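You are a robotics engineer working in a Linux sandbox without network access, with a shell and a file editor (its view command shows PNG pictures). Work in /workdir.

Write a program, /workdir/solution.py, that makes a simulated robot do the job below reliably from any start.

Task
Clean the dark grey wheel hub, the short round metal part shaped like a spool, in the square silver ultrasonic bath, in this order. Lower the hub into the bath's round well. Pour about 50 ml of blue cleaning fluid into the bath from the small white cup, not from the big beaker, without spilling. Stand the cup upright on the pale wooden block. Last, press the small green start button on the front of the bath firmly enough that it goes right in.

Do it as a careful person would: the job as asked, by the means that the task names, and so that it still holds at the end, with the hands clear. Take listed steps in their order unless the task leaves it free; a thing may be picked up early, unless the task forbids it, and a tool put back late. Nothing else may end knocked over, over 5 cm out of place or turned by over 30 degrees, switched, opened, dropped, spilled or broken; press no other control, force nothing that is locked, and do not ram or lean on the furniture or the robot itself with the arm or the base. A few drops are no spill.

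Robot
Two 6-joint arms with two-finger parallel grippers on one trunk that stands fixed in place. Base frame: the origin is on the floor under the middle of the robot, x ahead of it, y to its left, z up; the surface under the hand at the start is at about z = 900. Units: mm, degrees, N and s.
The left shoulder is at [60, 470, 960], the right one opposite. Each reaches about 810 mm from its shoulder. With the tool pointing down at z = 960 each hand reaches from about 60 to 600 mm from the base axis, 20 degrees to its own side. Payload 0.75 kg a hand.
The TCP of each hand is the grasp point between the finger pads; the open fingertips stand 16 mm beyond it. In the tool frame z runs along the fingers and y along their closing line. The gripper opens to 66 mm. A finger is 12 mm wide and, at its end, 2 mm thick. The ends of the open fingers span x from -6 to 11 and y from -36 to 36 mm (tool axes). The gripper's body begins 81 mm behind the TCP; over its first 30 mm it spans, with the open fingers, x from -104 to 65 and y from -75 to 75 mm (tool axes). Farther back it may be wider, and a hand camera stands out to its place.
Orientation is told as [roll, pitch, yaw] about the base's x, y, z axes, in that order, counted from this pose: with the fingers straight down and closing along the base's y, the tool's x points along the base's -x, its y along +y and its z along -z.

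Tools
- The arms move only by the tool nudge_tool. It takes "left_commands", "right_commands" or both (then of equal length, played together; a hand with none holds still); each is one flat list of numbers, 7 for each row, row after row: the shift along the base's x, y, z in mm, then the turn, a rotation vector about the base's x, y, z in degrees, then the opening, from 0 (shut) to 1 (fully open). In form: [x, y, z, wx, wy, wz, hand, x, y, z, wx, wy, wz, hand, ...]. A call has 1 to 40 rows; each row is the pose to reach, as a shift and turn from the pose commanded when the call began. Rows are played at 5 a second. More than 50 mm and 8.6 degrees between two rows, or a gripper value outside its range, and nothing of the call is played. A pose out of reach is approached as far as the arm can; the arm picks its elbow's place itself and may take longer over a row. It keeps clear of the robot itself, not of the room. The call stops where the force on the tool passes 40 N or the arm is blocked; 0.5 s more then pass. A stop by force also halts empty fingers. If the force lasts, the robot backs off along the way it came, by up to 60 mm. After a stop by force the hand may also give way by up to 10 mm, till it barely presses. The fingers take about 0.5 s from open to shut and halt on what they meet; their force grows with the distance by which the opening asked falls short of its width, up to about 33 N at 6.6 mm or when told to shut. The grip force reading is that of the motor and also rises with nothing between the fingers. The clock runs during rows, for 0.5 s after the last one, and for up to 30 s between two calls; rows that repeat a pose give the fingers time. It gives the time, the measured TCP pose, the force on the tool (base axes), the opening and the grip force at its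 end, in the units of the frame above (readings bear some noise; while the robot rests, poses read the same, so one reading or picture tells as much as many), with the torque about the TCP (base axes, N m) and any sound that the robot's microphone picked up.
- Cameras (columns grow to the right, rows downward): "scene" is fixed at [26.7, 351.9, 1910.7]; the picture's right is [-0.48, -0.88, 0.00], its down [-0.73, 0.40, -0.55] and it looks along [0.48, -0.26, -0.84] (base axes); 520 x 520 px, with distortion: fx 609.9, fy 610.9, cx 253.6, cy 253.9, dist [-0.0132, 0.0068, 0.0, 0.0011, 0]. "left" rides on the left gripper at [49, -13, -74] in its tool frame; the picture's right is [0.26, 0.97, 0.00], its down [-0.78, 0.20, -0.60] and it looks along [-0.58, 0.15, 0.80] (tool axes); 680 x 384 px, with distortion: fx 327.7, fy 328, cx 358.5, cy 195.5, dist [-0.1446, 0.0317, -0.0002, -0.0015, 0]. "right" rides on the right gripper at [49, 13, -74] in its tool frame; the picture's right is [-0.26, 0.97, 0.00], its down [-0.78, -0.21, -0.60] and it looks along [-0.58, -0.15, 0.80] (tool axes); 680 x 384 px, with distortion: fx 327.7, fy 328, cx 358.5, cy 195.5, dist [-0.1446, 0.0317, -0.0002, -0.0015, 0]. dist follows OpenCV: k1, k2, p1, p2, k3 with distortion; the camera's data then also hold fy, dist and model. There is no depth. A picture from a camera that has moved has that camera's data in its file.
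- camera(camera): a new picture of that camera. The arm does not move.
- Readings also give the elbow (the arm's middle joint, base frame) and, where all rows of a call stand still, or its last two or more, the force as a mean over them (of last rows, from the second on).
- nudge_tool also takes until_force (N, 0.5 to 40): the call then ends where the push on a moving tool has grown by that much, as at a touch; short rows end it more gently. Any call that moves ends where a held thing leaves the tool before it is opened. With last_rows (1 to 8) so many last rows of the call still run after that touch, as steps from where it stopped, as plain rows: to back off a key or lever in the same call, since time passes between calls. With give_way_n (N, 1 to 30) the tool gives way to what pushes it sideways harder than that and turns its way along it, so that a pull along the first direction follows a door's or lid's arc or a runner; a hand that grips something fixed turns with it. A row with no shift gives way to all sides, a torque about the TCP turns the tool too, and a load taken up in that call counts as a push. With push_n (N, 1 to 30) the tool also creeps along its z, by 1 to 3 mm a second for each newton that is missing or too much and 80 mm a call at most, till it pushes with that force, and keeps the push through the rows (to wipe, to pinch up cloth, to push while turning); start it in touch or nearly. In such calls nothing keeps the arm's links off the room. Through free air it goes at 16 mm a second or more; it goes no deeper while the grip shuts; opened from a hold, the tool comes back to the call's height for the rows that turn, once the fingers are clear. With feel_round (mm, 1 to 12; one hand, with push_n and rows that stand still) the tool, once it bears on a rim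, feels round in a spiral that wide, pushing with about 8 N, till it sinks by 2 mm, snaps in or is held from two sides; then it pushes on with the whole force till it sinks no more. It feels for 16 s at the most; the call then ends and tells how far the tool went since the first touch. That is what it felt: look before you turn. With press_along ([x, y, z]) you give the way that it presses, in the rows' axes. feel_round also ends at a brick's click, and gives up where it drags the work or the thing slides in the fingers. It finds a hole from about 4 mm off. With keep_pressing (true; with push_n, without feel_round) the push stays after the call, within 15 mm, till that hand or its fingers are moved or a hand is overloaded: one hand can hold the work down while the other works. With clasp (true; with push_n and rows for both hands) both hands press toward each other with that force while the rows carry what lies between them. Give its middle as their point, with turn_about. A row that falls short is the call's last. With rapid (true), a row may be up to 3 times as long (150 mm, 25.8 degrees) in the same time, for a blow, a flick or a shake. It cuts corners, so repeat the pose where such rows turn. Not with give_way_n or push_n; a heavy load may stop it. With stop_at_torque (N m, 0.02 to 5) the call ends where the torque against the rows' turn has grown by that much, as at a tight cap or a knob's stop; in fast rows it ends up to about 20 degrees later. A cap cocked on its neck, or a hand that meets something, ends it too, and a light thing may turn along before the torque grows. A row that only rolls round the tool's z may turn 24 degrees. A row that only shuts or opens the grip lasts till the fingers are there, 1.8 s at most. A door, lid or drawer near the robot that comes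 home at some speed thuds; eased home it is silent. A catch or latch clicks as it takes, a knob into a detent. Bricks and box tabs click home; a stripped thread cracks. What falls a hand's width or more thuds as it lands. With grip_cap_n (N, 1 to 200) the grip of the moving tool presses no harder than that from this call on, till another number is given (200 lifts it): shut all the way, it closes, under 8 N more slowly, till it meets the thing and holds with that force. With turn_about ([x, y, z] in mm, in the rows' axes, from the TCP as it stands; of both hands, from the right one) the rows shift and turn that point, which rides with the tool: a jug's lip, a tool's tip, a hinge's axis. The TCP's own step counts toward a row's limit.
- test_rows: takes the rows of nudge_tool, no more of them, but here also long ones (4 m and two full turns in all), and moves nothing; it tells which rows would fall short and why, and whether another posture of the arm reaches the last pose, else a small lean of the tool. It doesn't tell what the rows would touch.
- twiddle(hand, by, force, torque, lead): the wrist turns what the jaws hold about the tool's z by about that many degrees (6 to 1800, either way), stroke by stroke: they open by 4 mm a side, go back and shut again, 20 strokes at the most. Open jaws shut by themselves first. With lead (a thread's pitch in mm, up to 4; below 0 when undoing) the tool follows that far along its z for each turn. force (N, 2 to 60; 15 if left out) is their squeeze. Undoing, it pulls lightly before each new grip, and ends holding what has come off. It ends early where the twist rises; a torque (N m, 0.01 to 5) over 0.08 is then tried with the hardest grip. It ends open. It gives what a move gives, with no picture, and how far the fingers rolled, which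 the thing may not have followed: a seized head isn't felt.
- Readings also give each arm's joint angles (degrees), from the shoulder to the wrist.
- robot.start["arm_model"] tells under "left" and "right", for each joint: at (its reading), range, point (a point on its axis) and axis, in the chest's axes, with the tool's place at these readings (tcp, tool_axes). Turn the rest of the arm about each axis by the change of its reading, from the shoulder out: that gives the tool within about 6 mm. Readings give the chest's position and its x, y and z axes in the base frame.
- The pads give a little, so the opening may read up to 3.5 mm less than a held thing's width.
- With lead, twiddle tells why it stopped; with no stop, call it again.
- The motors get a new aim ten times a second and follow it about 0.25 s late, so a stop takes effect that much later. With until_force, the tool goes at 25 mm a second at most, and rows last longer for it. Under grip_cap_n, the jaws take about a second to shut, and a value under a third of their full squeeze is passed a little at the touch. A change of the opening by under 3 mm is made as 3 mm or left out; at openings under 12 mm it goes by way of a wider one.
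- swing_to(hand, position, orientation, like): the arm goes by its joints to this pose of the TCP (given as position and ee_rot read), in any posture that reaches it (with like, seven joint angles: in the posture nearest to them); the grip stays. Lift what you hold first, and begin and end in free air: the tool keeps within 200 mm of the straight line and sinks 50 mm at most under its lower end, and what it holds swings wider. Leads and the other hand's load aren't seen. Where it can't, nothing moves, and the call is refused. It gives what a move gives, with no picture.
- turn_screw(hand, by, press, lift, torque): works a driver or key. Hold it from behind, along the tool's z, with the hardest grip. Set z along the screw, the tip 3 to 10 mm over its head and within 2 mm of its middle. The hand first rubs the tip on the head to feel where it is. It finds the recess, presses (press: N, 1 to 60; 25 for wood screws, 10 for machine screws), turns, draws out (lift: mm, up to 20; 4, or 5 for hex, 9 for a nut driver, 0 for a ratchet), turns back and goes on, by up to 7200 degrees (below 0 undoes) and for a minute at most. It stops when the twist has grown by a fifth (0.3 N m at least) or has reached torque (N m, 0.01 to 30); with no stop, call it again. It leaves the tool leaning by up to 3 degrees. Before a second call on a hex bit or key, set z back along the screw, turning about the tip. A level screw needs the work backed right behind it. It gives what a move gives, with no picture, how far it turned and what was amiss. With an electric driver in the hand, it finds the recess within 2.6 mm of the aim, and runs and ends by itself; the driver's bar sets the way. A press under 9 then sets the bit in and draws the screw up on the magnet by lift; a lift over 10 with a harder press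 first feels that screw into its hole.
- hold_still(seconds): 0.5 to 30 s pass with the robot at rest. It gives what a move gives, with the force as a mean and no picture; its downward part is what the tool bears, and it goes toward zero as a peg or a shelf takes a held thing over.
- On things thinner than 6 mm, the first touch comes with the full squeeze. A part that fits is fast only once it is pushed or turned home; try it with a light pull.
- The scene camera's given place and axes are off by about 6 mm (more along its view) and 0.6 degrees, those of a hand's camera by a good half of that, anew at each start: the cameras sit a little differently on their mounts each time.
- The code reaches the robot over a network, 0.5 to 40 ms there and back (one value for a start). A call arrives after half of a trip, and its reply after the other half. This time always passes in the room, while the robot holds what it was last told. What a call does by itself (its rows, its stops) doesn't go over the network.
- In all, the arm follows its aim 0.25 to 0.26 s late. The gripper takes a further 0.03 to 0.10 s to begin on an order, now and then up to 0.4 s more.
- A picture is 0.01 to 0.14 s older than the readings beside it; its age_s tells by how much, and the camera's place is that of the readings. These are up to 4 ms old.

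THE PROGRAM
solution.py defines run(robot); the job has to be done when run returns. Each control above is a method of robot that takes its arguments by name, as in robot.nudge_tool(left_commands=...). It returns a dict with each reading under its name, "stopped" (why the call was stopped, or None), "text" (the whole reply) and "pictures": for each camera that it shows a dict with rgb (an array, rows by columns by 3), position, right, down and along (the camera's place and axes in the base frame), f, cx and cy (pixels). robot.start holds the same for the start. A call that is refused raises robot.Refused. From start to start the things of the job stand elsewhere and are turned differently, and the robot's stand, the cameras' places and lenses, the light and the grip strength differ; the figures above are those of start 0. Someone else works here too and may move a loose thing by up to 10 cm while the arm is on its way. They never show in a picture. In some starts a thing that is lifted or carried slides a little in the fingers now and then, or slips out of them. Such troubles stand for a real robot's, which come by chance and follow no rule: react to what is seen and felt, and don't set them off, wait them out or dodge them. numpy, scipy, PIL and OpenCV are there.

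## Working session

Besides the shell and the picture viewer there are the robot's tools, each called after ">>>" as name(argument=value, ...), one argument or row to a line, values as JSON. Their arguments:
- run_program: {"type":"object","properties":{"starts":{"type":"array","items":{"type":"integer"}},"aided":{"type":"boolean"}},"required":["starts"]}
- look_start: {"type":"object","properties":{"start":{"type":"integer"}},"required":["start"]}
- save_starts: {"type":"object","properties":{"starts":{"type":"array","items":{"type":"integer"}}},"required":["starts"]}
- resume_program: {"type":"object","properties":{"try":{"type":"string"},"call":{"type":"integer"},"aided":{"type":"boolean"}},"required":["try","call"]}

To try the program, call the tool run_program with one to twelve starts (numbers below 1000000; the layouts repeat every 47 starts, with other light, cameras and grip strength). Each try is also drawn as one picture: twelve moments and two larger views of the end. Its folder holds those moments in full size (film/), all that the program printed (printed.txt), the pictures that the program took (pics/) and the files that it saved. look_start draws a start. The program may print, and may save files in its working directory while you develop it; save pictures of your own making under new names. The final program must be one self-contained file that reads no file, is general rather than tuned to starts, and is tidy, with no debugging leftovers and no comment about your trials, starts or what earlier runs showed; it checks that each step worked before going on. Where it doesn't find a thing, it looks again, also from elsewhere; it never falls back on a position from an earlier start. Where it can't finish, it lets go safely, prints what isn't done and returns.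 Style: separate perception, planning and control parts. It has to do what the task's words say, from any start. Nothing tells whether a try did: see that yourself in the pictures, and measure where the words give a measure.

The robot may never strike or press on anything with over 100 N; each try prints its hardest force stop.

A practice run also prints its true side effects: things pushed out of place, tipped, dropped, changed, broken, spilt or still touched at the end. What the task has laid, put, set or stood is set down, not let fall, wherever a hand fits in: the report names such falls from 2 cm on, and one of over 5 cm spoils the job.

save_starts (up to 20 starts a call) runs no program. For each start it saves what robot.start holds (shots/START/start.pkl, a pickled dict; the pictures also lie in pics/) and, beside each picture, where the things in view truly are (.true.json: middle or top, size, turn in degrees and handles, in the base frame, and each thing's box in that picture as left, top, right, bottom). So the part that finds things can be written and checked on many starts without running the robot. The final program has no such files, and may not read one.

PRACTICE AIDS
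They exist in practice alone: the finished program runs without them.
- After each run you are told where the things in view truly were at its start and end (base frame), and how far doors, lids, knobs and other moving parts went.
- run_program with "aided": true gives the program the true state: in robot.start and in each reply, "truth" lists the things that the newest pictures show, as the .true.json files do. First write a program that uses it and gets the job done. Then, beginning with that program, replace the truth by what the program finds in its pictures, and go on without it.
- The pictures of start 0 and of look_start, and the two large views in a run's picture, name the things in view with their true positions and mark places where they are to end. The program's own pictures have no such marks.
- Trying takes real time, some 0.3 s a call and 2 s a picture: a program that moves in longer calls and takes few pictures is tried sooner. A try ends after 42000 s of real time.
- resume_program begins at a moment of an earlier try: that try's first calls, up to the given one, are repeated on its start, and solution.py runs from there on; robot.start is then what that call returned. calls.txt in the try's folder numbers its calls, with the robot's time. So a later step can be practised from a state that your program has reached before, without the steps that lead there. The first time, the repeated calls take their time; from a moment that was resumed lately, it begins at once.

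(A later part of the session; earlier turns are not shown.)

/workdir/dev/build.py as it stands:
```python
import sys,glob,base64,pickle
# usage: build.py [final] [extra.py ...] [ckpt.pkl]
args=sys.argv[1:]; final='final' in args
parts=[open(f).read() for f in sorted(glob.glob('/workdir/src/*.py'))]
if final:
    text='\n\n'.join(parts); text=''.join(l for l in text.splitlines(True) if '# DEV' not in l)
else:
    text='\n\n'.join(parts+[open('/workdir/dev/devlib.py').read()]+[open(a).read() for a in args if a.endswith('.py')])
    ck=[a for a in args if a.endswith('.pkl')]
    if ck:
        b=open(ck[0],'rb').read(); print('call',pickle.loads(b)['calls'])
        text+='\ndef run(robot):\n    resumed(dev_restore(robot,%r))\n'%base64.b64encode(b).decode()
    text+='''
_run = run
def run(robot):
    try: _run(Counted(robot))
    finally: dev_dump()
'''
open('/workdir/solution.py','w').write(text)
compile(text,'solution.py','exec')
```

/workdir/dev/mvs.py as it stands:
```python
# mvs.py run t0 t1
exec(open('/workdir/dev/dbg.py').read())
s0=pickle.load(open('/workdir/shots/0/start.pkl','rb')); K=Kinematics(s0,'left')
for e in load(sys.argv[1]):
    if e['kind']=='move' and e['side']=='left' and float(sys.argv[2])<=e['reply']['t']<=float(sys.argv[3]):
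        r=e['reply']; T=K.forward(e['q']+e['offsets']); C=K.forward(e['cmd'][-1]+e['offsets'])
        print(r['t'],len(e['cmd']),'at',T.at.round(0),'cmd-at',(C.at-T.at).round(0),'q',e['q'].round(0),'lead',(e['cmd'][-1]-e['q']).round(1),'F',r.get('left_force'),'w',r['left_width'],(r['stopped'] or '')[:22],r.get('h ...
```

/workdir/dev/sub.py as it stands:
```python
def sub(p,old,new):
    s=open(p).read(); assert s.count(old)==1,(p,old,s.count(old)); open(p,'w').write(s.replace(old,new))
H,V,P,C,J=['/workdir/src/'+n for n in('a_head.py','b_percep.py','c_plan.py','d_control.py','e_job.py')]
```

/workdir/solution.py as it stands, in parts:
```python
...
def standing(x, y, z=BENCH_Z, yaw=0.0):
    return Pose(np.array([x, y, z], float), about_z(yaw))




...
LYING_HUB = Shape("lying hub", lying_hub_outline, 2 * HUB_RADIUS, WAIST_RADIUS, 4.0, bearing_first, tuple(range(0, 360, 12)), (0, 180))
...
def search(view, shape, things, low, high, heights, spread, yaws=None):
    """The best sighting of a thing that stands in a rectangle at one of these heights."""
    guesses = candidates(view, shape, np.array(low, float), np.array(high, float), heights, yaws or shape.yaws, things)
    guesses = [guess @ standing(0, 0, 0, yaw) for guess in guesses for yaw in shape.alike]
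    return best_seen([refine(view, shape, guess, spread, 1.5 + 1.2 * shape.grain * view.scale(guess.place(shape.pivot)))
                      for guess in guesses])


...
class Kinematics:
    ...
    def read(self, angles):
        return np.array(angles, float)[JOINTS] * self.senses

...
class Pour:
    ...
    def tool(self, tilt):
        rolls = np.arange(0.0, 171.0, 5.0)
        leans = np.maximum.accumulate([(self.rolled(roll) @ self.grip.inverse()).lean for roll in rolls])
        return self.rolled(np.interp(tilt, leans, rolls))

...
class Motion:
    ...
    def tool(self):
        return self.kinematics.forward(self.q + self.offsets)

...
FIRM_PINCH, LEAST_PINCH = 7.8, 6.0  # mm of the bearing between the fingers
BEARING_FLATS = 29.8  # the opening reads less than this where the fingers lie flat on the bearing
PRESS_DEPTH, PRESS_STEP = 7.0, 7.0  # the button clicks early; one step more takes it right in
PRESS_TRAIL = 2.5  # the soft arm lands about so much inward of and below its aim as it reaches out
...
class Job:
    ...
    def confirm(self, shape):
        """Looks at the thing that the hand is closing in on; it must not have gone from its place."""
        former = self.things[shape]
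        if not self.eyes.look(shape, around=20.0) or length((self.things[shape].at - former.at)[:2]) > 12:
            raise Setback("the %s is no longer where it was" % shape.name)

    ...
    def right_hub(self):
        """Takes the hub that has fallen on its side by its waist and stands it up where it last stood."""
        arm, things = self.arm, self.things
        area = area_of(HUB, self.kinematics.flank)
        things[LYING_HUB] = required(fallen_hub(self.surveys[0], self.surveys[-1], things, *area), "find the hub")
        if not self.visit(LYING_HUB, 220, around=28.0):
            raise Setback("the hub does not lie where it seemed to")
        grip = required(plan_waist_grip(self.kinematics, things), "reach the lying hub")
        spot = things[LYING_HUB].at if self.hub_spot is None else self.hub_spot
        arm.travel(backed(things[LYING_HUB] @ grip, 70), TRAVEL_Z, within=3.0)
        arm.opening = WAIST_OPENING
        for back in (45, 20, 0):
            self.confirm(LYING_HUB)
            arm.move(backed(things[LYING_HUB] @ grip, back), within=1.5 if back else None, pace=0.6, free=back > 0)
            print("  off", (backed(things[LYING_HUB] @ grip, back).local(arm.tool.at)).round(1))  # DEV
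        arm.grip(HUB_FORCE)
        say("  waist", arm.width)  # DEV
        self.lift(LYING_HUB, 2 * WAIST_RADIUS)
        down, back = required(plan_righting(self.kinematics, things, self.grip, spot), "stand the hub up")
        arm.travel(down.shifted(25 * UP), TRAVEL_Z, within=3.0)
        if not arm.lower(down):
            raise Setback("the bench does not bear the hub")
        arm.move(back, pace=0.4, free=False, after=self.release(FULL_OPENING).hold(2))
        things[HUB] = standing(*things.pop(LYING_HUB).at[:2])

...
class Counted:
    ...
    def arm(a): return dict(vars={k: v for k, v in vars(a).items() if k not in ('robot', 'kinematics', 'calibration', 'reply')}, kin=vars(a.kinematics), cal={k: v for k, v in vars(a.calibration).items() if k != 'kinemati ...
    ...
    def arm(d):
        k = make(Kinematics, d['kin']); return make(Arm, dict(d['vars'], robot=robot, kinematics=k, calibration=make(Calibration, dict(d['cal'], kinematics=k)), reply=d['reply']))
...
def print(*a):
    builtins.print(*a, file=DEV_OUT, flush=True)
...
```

```bash
cd /workdir && python3 dev/mvs.py 43.1047 68 78 | cut -c1-200; cat > /tmp/s.py <<'E'
exec(open('/workdir/dev/sub.py').read())
sub(J,'''            self.confirm(LYING_HUB)
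''','''            self.confirm(LYING_HUB)
            if (things[LYING_HUB] @ grip).axes[:, 1] @ arm.tool.axes[:, 1] < 0:  # from so near, its two ends look alike
                things[LYING_HUB] = things[LYING_HUB] @ standing(0, 0, 0, 180)
''')
E
python3 /tmp/s.py; python3 dev/build.py final; wc solution.py; grep -n "dev_\|DEV\|say(\|print(\|open(\|pickle\|truth" solution.py; python3 -m pyflakes solution.py 2>&1 | head; awk 'length>130' solution.py | wc -l; sed -n 1,125p solution.py
```

```text
69.7 13 at [ 632.  131. 1134.] cmd-at [-2.  2. 16.] q [-30.  41.  25.  -2.  66.   4.] lead [ 0.1 -1.9  1.4 -0.2 -1.5  0. ] F [-26.1, 14.6, -15.8] w 29.2  
73.1 25 at [ 630.  129. 1117.] cmd-at [-22. -26. -43.] q [-30.  40.  29.  -1.  64.   3.] lead [-3.7  1.1  3.8  2.9  1.4 -4.2] F [3.5, -1.9, 4.9] w 29.2 stopped in row 14 (lef 
73.9 1 at [ 631.  129. 1113.] cmd-at [-5.  2. 29.] q [-30.  40.  30.  -1.  64.   3.] lead [-0.1 -1.9 -0.9  0.1 -0.1 -0.2] F [18.6, -11.2, 7.5] w 29.2  
  2140  12434 106634 solution.py
2117:            print("Setback:", setback)
2138:            print("Not done:", "; ".join(name for name, _, _ in steps[done:]))
2140:    print("Done: hub in the well, %.0f ml poured, cup on the block, start button pressed." % (job.full - job.volume))
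python3.13: No module named pyflakes
1
"""Cleans the wheel hub in the ultrasonic bath.

The hub is lowered into the well, 50 ml are poured in from the cup, the cup is
stood on the wooden block and the start button is pressed.

Parts: geometry, perception (outline models fitted to pictures), planning
(kinematics, clearance, choice of hand poses), control (arm motion, the steps).
Units are mm, degrees, N, s and ml; everything is in the robot's base frame.
"""
import itertools
import math
from dataclasses import dataclass, replace

import cv2
import numpy as np
from scipy.ndimage import map_coordinates
from scipy.spatial.transform import Rotation

# ----------------------------------------------------------------------------
# Geometry
# ----------------------------------------------------------------------------

BENCH_Z = 900.0
UP = np.array([0.0, 0.0, 1.0])
TOOL_DOWN = np.diag([-1.0, 1.0, -1.0])

HUB_RADIUS, HUB_SHOULDER_Z, HUB_TOP_Z, BEARING_RADIUS = 34.0, 45.0, 55.0, 16.0
WAIST_RADIUS, WAIST_Z = 21.0, 21.0  # of the hub
CUP_FOOT_RADIUS, CUP_RIM_RADIUS, CUP_HEIGHT = 28.2, 34.0, 70.0
CUP_WALL, CUP_FLOOR = 1.5, 2.0
BEAKER_FOOT_RADIUS, BEAKER_RIM_RADIUS, BEAKER_HEIGHT = 43.0, 48.0, 130.0
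BLOCK_HALF, BLOCK_HEIGHT = np.array([70.0, 45.0]), 34.0
BATH_HALF, BATH_TOP_Z, BATH_HEIGHT, PANEL_X = 100.0, 138.3, 142.0, -105.0
WELL_RADIUS, WELL_FLOOR_RADIUS, WELL_FLOOR_Z = 87.7, 82.0, 74.3
BUTTON, BUTTON_RADIUS = np.array([-113.0, -65.0, 35.0]), 9.8
DISPLAY_Y, DISPLAY_Z = (-4.4, 65.8), (22.5, 50.7)


def lattice(xs, ys, zs):
    return np.array([(x, y, z) for x in xs for y in ys for z in zs], float)


def turn(vector):
    """The rotation matrix of a rotation vector in degrees."""
    return Rotation.from_rotvec(np.asarray(vector, float), degrees=True).as_matrix()


def turn_vector(matrix):
    return Rotation.from_matrix(matrix).as_rotvec(degrees=True)


def about_y(angle):
    c, s = math.cos(math.radians(angle)), math.sin(math.radians(angle))
    return np.array([[c, 0.0, s], [0.0, 1.0, 0.0], [-s, 0.0, c]])


def about_z(angle):
    c, s = math.cos(math.radians(angle)), math.sin(math.radians(angle))
    return np.array([[c, -s, 0.0], [s, c, 0.0], [0.0, 0.0, 1.0]])


def bearing_of(vector):
    """The angle of a vector's horizontal part against the base's x."""
    return math.degrees(math.atan2(vector[1], vector[0]))


def length(vector):
    return float(np.linalg.norm(vector))


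def unit(vectors):
    vectors = np.asarray(vectors, float)
    return vectors / np.maximum(np.linalg.norm(vectors, axis=-1, keepdims=True), 1e-9)


def turn_between(start, end):
    """The least rotation that takes one direction to another."""
    axis = np.cross(start, end)
    return turn(unit(axis) * math.degrees(math.atan2(length(axis), np.dot(start, end))))


@dataclass(frozen=True, eq=False)
class Pose:
    at: np.ndarray
    axes: np.ndarray

    def __matmul__(self, other):
        return Pose(self.place(other.at), self.axes @ other.axes)

    def inverse(self):
        return Pose(-self.axes.T @ self.at, self.axes.T)

    def place(self, points):
        """Points of this pose's own frame in the outer frame."""
        return np.asarray(points, float) @ self.axes.T + self.at

    def local(self, points):
        return (np.asarray(points, float) - self.at) @ self.axes

    def shifted(self, shift):
        return Pose(self.at + shift, self.axes)

    def nudged(self, six, pivot):
        """Shifted by six[:3] and turned by six[3:] about a point of its own frame."""
        axes = turn(six[3:]) @ self.axes
        return Pose(self.place(pivot) + six[:3] - axes @ pivot, axes)

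    def upright(self, pivot=(0.0, 0.0, 0.0)):
        """The same pose with its lean taken out, about a point of its own frame."""
        axes = turn_between(self.axes[:, 2], UP) @ self.axes
        return Pose(self.place(pivot) - axes @ pivot, axes)

    @property
    def lean(self):
        return math.degrees(math.acos(np.clip(self.axes[2, 2], -1, 1)))


def standing(x, y, z=BENCH_Z, yaw=0.0):
    return Pose(np.array([x, y, z], float), about_z(yaw))




# ----------------------------------------------------------------------------
# Perception: pictures
```

```bash
cd /workdir && python3 - <<'E'
s=open('dev/build.py').read()
if 're.sub' not in s:
    s=s.replace("if '# DEV' not in l)\n","if '# DEV' not in l)\n    import re; text=re.sub(r'\\n{4,}','\\n\\n\\n',text)\n")
    open('dev/build.py','w').write(s)
E
python3 dev/build.py final; python3 - <<'E'
import ast,re,collections,builtins
src=open('/workdir/solution.py').read(); tree=ast.parse(src)
words=collections.Counter(re.findall(r'[A-Za-z_]\w*',src))
defs=[n.name for n in ast.walk(tree) if isinstance(n,(ast.FunctionDef,ast.ClassDef))]
consts=[t.id for n in tree.body if isinstance(n,ast.Assign) for x in n.targets for t in ast.walk(x) if isinstance(t,ast.Name)]
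print('unused',[d for d in defs+consts if words[d]<2 and not d.startswith('__')])
for f in ast.walk(tree):
    if isinstance(f,ast.FunctionDef):
        st={n.id for n in ast.walk(f) if isinstance(n,ast.Name) and isinstance(n.ctx,ast.Store)}|{a.arg for a in f.args.args}
        ld={n.id for n in ast.walk(f) if isinstance(n,ast.Name) and isinstance(n.ctx,ast.Load)}
        if st-ld-{'_','self'}: print(f.name,st-ld-{'_','self'})
allst={n.id for n in ast.walk(tree) if isinstance(n,ast.Name) and isinstance(n.ctx,ast.Store)}|{n.arg for n in ast.walk(tree) if isinstance(n,ast.arg)}|set(defs)|set(dir(builtins))
print('undefined',{n.id for n in ast.walk(tree) if isinstance(n,ast.Name)}-allst)
for i,l in enumerate(src.splitlines(),1):
    if len(l)>130: print(i,l)
print([l.strip() for l in src.splitlines() if re.search(r'\b(trial|tries showed|run \d|start \d|earlier run|layout)\b',l)])
E
sed -n '/^# Planning/,/^def plan_waist_grip/p' solution.py | sed -n '150,330p'
```

```text
unused ['BEARING_FLATS']
any_looks {'view', 'pose'}
front_first {'view'}
undefined {'math', 'cv2', 'np', 'itertools', 'Rotation', 'dataclass', 'refusal', 'replace', 'map_coordinates', 'setback'}
409 LYING_HUB = Shape("lying hub", lying_hub_outline, 2 * HUB_RADIUS, WAIST_RADIUS, 4.0, bearing_first, tuple(range(0, 360, 12)), (0, 180))
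[]
    def carried(self, pose, pivot, shift):
        """The pose with a point of it shifted; near full reach it pitches about that point, so that the elbow keeps its bend."""
        bend, pose, pivot, angle = min(self.bend(pose), EASY_BEND), pose.shifted(shift), pivot + shift, -25.0
        if bend == EASY_BEND <= self.bend(pose):
            return pose
        for step in 30.0 / 2 ** np.arange(11):
            angle += step * (self.bend(self.pitched(pose, pivot, angle + step)) < bend)
        return self.pitched(pose, pivot, angle)


class Calibration:
    """How far the joints truly stand from their readings, learnt from what is seen to be level."""
    DOUBT = np.array([0.2, 0.7, 1.0, 2.0, 2.5, 2.5])

    def __init__(self, kinematics):
        self.kinematics, self.offsets, self.covariance = kinematics, np.zeros(6), np.diag(self.DOUBT ** 2)
        self.last = np.zeros(6)

    def learn(self, q, seen, height, noise):
        """A Kalman step for a level thing at a known height; seen is its pose in the tool's frame."""
        def faults(offsets):
            pose = self.kinematics.forward(q + offsets) @ seen
            return np.r_[np.degrees(pose.axes[:2, 2]), pose.at[2] - height]

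        self.covariance += np.diag(self.DOUBT ** 2) * 0.2 * min(np.abs(q - self.last).sum() / 150, 1.0)
        slopes = np.stack([(faults(self.offsets + 0.1 * step) - faults(self.offsets)) / 0.1 for step in np.eye(6)], 1)
        fault, expected = faults(self.offsets), slopes @ self.covariance @ slopes.T + np.diag(noise) ** 2
        surprise = fault @ np.linalg.solve(expected, fault)
        gain = self.covariance @ slopes.T @ np.linalg.inv(expected) * min(1.0, 12.0 / max(surprise, 1e-6))
        self.offsets = self.offsets - gain @ fault
        self.covariance -= gain @ slopes @ self.covariance
        self.last = q


# ----------------------------------------------------------------------------
# Planning: clearance
# ----------------------------------------------------------------------------

CABINET_EDGE = np.array([680.0, 1280.0])  # x and z of the lower front edge of the cabinets over the bench
HAND_BODY = np.vstack([
    lattice((-32, 26), np.linspace(-75, 75, 7), (-78, -120)),  # the fingers' rail
    lattice((-26, 26), (-35, 0, 35), (-150, -185, -220)),  # the wrist
    lattice((50,), (-22, 0, 22), (-62, -82)), lattice((66,), (-22, 0, 22), (-71,)),  # the camera
    [(x, y, z) for x, z in ((-107, -113), (-98, -87), (-80, -78), (-90, -122), (-72, -130)) for y in (-22, 22)]])  # the bracket
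HUB_BODY = np.vstack([ring(HUB_RADIUS, z, 0, 16)[:, :3] for z in (0.0, 42.0)])
CUP_BODY = np.vstack([ring(CUP_FOOT_RADIUS, 0.0, 0, 16)[:, :3], ring(CUP_RIM_RADIUS, CUP_HEIGHT, 0, 16)[:, :3]])


def hand_points(tool, opening):
    blade = np.vstack([FINGER_BLADE, (FINGER_BLADE[[0, 1]] + FINGER_BLADE[[6, 5]]) / 2, FINGER_ROOT])
    return tool.place(np.vstack([HAND_BODY, finger_points(blade, 1, opening), finger_points(blade, -1, opening)]))


def arm_points(kinematics, tool, opening):
    wrist, elbow = tool.at - tool.axes[:, 2] * kinematics.hand, kinematics.elbow(kinematics.inverse(tool))
    forearm = wrist + np.linspace(0, 0.7, 5)[:, None] * (elbow - wrist) - 35 * UP
    sideways = 30 * np.cross(kinematics.outward(wrist), UP)
    return np.vstack([hand_points(tool, opening), forearm + sideways, forearm - sideways])


def gaps(shape, pose, points):
    """How far each point is from a standing thing; below zero inside it."""
    local = pose.upright().local(points)
    radius, above = np.linalg.norm(local[:, :2], axis=1), local[:, 2] - shape.height
    if shape in (BLOCK, BATH):
        beyond = np.abs(local[:, :2]) - (BLOCK_HALF if shape is BLOCK else (-PANEL_X, BATH_HALF))
        beside = np.linalg.norm(np.maximum(beyond, 0), axis=1) + np.minimum(beyond.max(1), 0)
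        if shape is BATH:
            beside = np.maximum(beside, WELL_RADIUS - 3 - radius)
    else:
        beside = radius - (BEAKER_RIM_RADIUS if shape is BEAKER else CUP_RIM_RADIUS)
    return np.hypot(np.maximum(beside, 0), np.maximum(above, 0)) + np.minimum(np.maximum(beside, above), 0)


def headroom(points):
    short = CABINET_EDGE - points[:, ::2]
    return (np.linalg.norm(np.maximum(short, 0), axis=1) + np.minimum(short.max(1), 0)).min()


def clearance(points, things, skip=()):
    return min(100.0, headroom(points), *[gaps(shape, pose, points).min() for shape, pose in things.items() if shape not in skip])


def merit(kinematics, poses, opening, things, skip=()):
    """How good a row of tool poses is: by its clearance, then by its joints' room; None if out of reach."""
    spare = min(kinematics.spare(pose) for pose in poses)
    if spare <= -1:
        return None
    room = clearance(np.vstack([arm_points(kinematics, pose, opening) for pose in poses]), things, skip)
    bend = min(kinematics.bend(pose) for pose in poses)
    return min(room, 15.0) + 0.2 * min(room, 40.0) + 0.3 * min(spare, 12.0) + 0.1 * min(bend, EASY_BEND)


def best_of(options):
    """The plan with the highest merit among (merit, plan) pairs; None if there is none."""
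    options = [option for option in options if option[0] is not None]
    return max(options, key=lambda option: option[0])[1] if options else None


# ----------------------------------------------------------------------------
# Planning: hand poses for the steps
# ----------------------------------------------------------------------------

HUB_OPENING, WAIST_OPENING = 40.0, 54.0
CUP_GRIP_TILT, RIGHTING_TILT = 45.0, 50.0
FLAT_WIDTH, SKEW_WIDTH, MOST_SKEW = 29.2, 31.5, 20.0  # the bearing is not quite round; it is held best where it is narrowest
TRAVEL_Z, HUB_TRAVEL_Z, HUB_OFF_MIDDLE = 1105.0, 1135.0, 37.0
CROSSING_REACH, MACHINES_Z = 620.0, 1110.0  # beyond this reach machines of this height may stand on the bench
ROLLED_SWINGS = (20, 12, 28, 36, 45, 55)  # heading against the arm's plane; without it the last joint is at its end


def hub_grip(heading, tilt):
    """The tool in the hub's frame: the fingertips' low corners beside the bearing, on the shoulder."""
    axes = aim(heading, tilt)
    return Pose(about_z(heading) @ [-1.5, 0, HUB_SHOULDER_Z] - axes @ [FINGER_TIP_X[1], 0, FINGER_TIP_Z], axes)


def pinched_height(grip):
    """How many mm of the hub's bearing lie between the fingers' faces."""
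    heights = np.linspace(HUB_SHOULDER_Z, HUB_TOP_Z, 41)
    x, _, z = grip.local(np.outer(heights, UP)).T
    behind = FINGER_TIP_Z - z
    between = (behind > 0) & (x > FINGER_TIP_X[0] - 0.34 * behind) & (x < FINGER_TIP_X[1] + 0.25 * behind)
    return float(between.mean() * np.ptp(heights))


def cup_grip(heading):
    """The tool in the cup's frame: the fingers round its narrow foot, the camera over its mouth."""
    axes = aim(heading, CUP_GRIP_TILT, rolled=True)
    return Pose(about_z(heading) @ [2.0, 0, 13.0] - axes @ [FINGER_TIP_X[0], 0, FINGER_TIP_Z], axes)


def on(thing, grip):
    """A grip that is given along the base's axes, set on a thing as it was seen."""
    return Pose(thing.at, turn_between(UP, thing.axes[:, 2])) @ grip


def backed(pose, back, up=0.0):
    return pose.shifted(-back * pose.axes[:, 2] + up * UP)


def withdrawn(kinematics, tool):
    """Back and up from what the open fingers stand round; the hand pitches down so that the elbow keeps its bend."""
    ahead, wrist = unit(tool.axes[:, 2] * [1, 1, 0]), -kinematics.hand * UP
    reach = tool.place(wrist) - kinematics.shoulder
    back = np.clip(80 * reach[2] / max(reach @ ahead, 150.0), 0, 50) + 5
    return tool.nudged(np.r_[80 * UP - back * ahead, 15 * np.cross(UP, ahead)], wrist)


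def route(kinematics, start, end, height):
    """Tool poses from one place to another that pass at this height, short of the bench's back or higher over it."""
    if length((end.at - start.at)[:2]) < 30 and abs(kinematics.inverse(end)[5] - kinematics.inverse(start)[5]) < 45:
        return [end]
    reach = np.inf
    if abs(kinematics.heading(end.at) - kinematics.heading(start.at)) > 12:
        reach = max(CROSSING_REACH, min(kinematics.distance(start.at), kinematics.distance(end.at)) - 25)
        height = max(height, np.interp(reach - CROSSING_REACH, (0, 40), (height, MACHINES_Z + 55)))

    def raised(pose, least_bend):
        pose = pose.shifted(UP * max(height - pose.at[2], 0.0))
        for _ in range(30):
            if kinematics.bend(pose) < least_bend or kinematics.distance(pose.at) > reach:
                pose = pose.shifted(-8 * kinematics.outward(pose.at))
        return pose

    bends = [min(kinematics.bend(pose), EASY_BEND) - 1 for pose in (start, end)]
    return [raised(start, bends[0]), raised(end, bends[1]), end]


def plan_view(kinematics, mount, things, point, distance, tilts, side=0):
    """A clear pose from which the hand's camera sees a point over the fingertips; rolled if a side is given."""
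    options = []
    for rank, tilt in enumerate(tilts):
        for farther in (0, 40, -40, 80, -80):
            for swing in (20, 30, 45) if side else (0,):
                axes = aim(kinematics.heading(point) + side * swing, tilt, rolled=side != 0)
                pose = Pose(point - axes @ mount.place(np.array([0, -0.15, 1]) * (distance + farther)), axes)
                if clearance(hand_points(pose, FULL_OPENING), things) > 30 and pose.at[2] > BENCH_Z + 60:
                    value = merit(kinematics, [pose], FULL_OPENING, things)
                    options.append((value and value - rank - 0.05 * abs(farther) - 0.02 * swing, pose))
    return best_of(options)
```

```bash
cd /workdir && cat > /tmp/s.py <<'E'
exec(open('/workdir/dev/sub.py').read())
sub(J,'''BEARING_FLATS = 29.8  # the opening reads less than this where the fingers lie flat on the bearing
''','')
sub(V,'4.0, bearing_first, tuple(range(0, 360, 12)), (0, 180))','4.0, bearing_first,\n                  tuple(range(0, 360, 12)), alike=(0, 180))')
E
python3 /tmp/s.py; python3 dev/build.py final && cp solution.py old/final2.py && cp -r src old/src_final2 && python3 -c "import solution; print(solution.run)" && rm -rf __pycache__; md5sum solution.py
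```

```text
<function run at 0x7f7605a4cb80>
8afcdf9e5ded998782420641290c5191  solution.py
```

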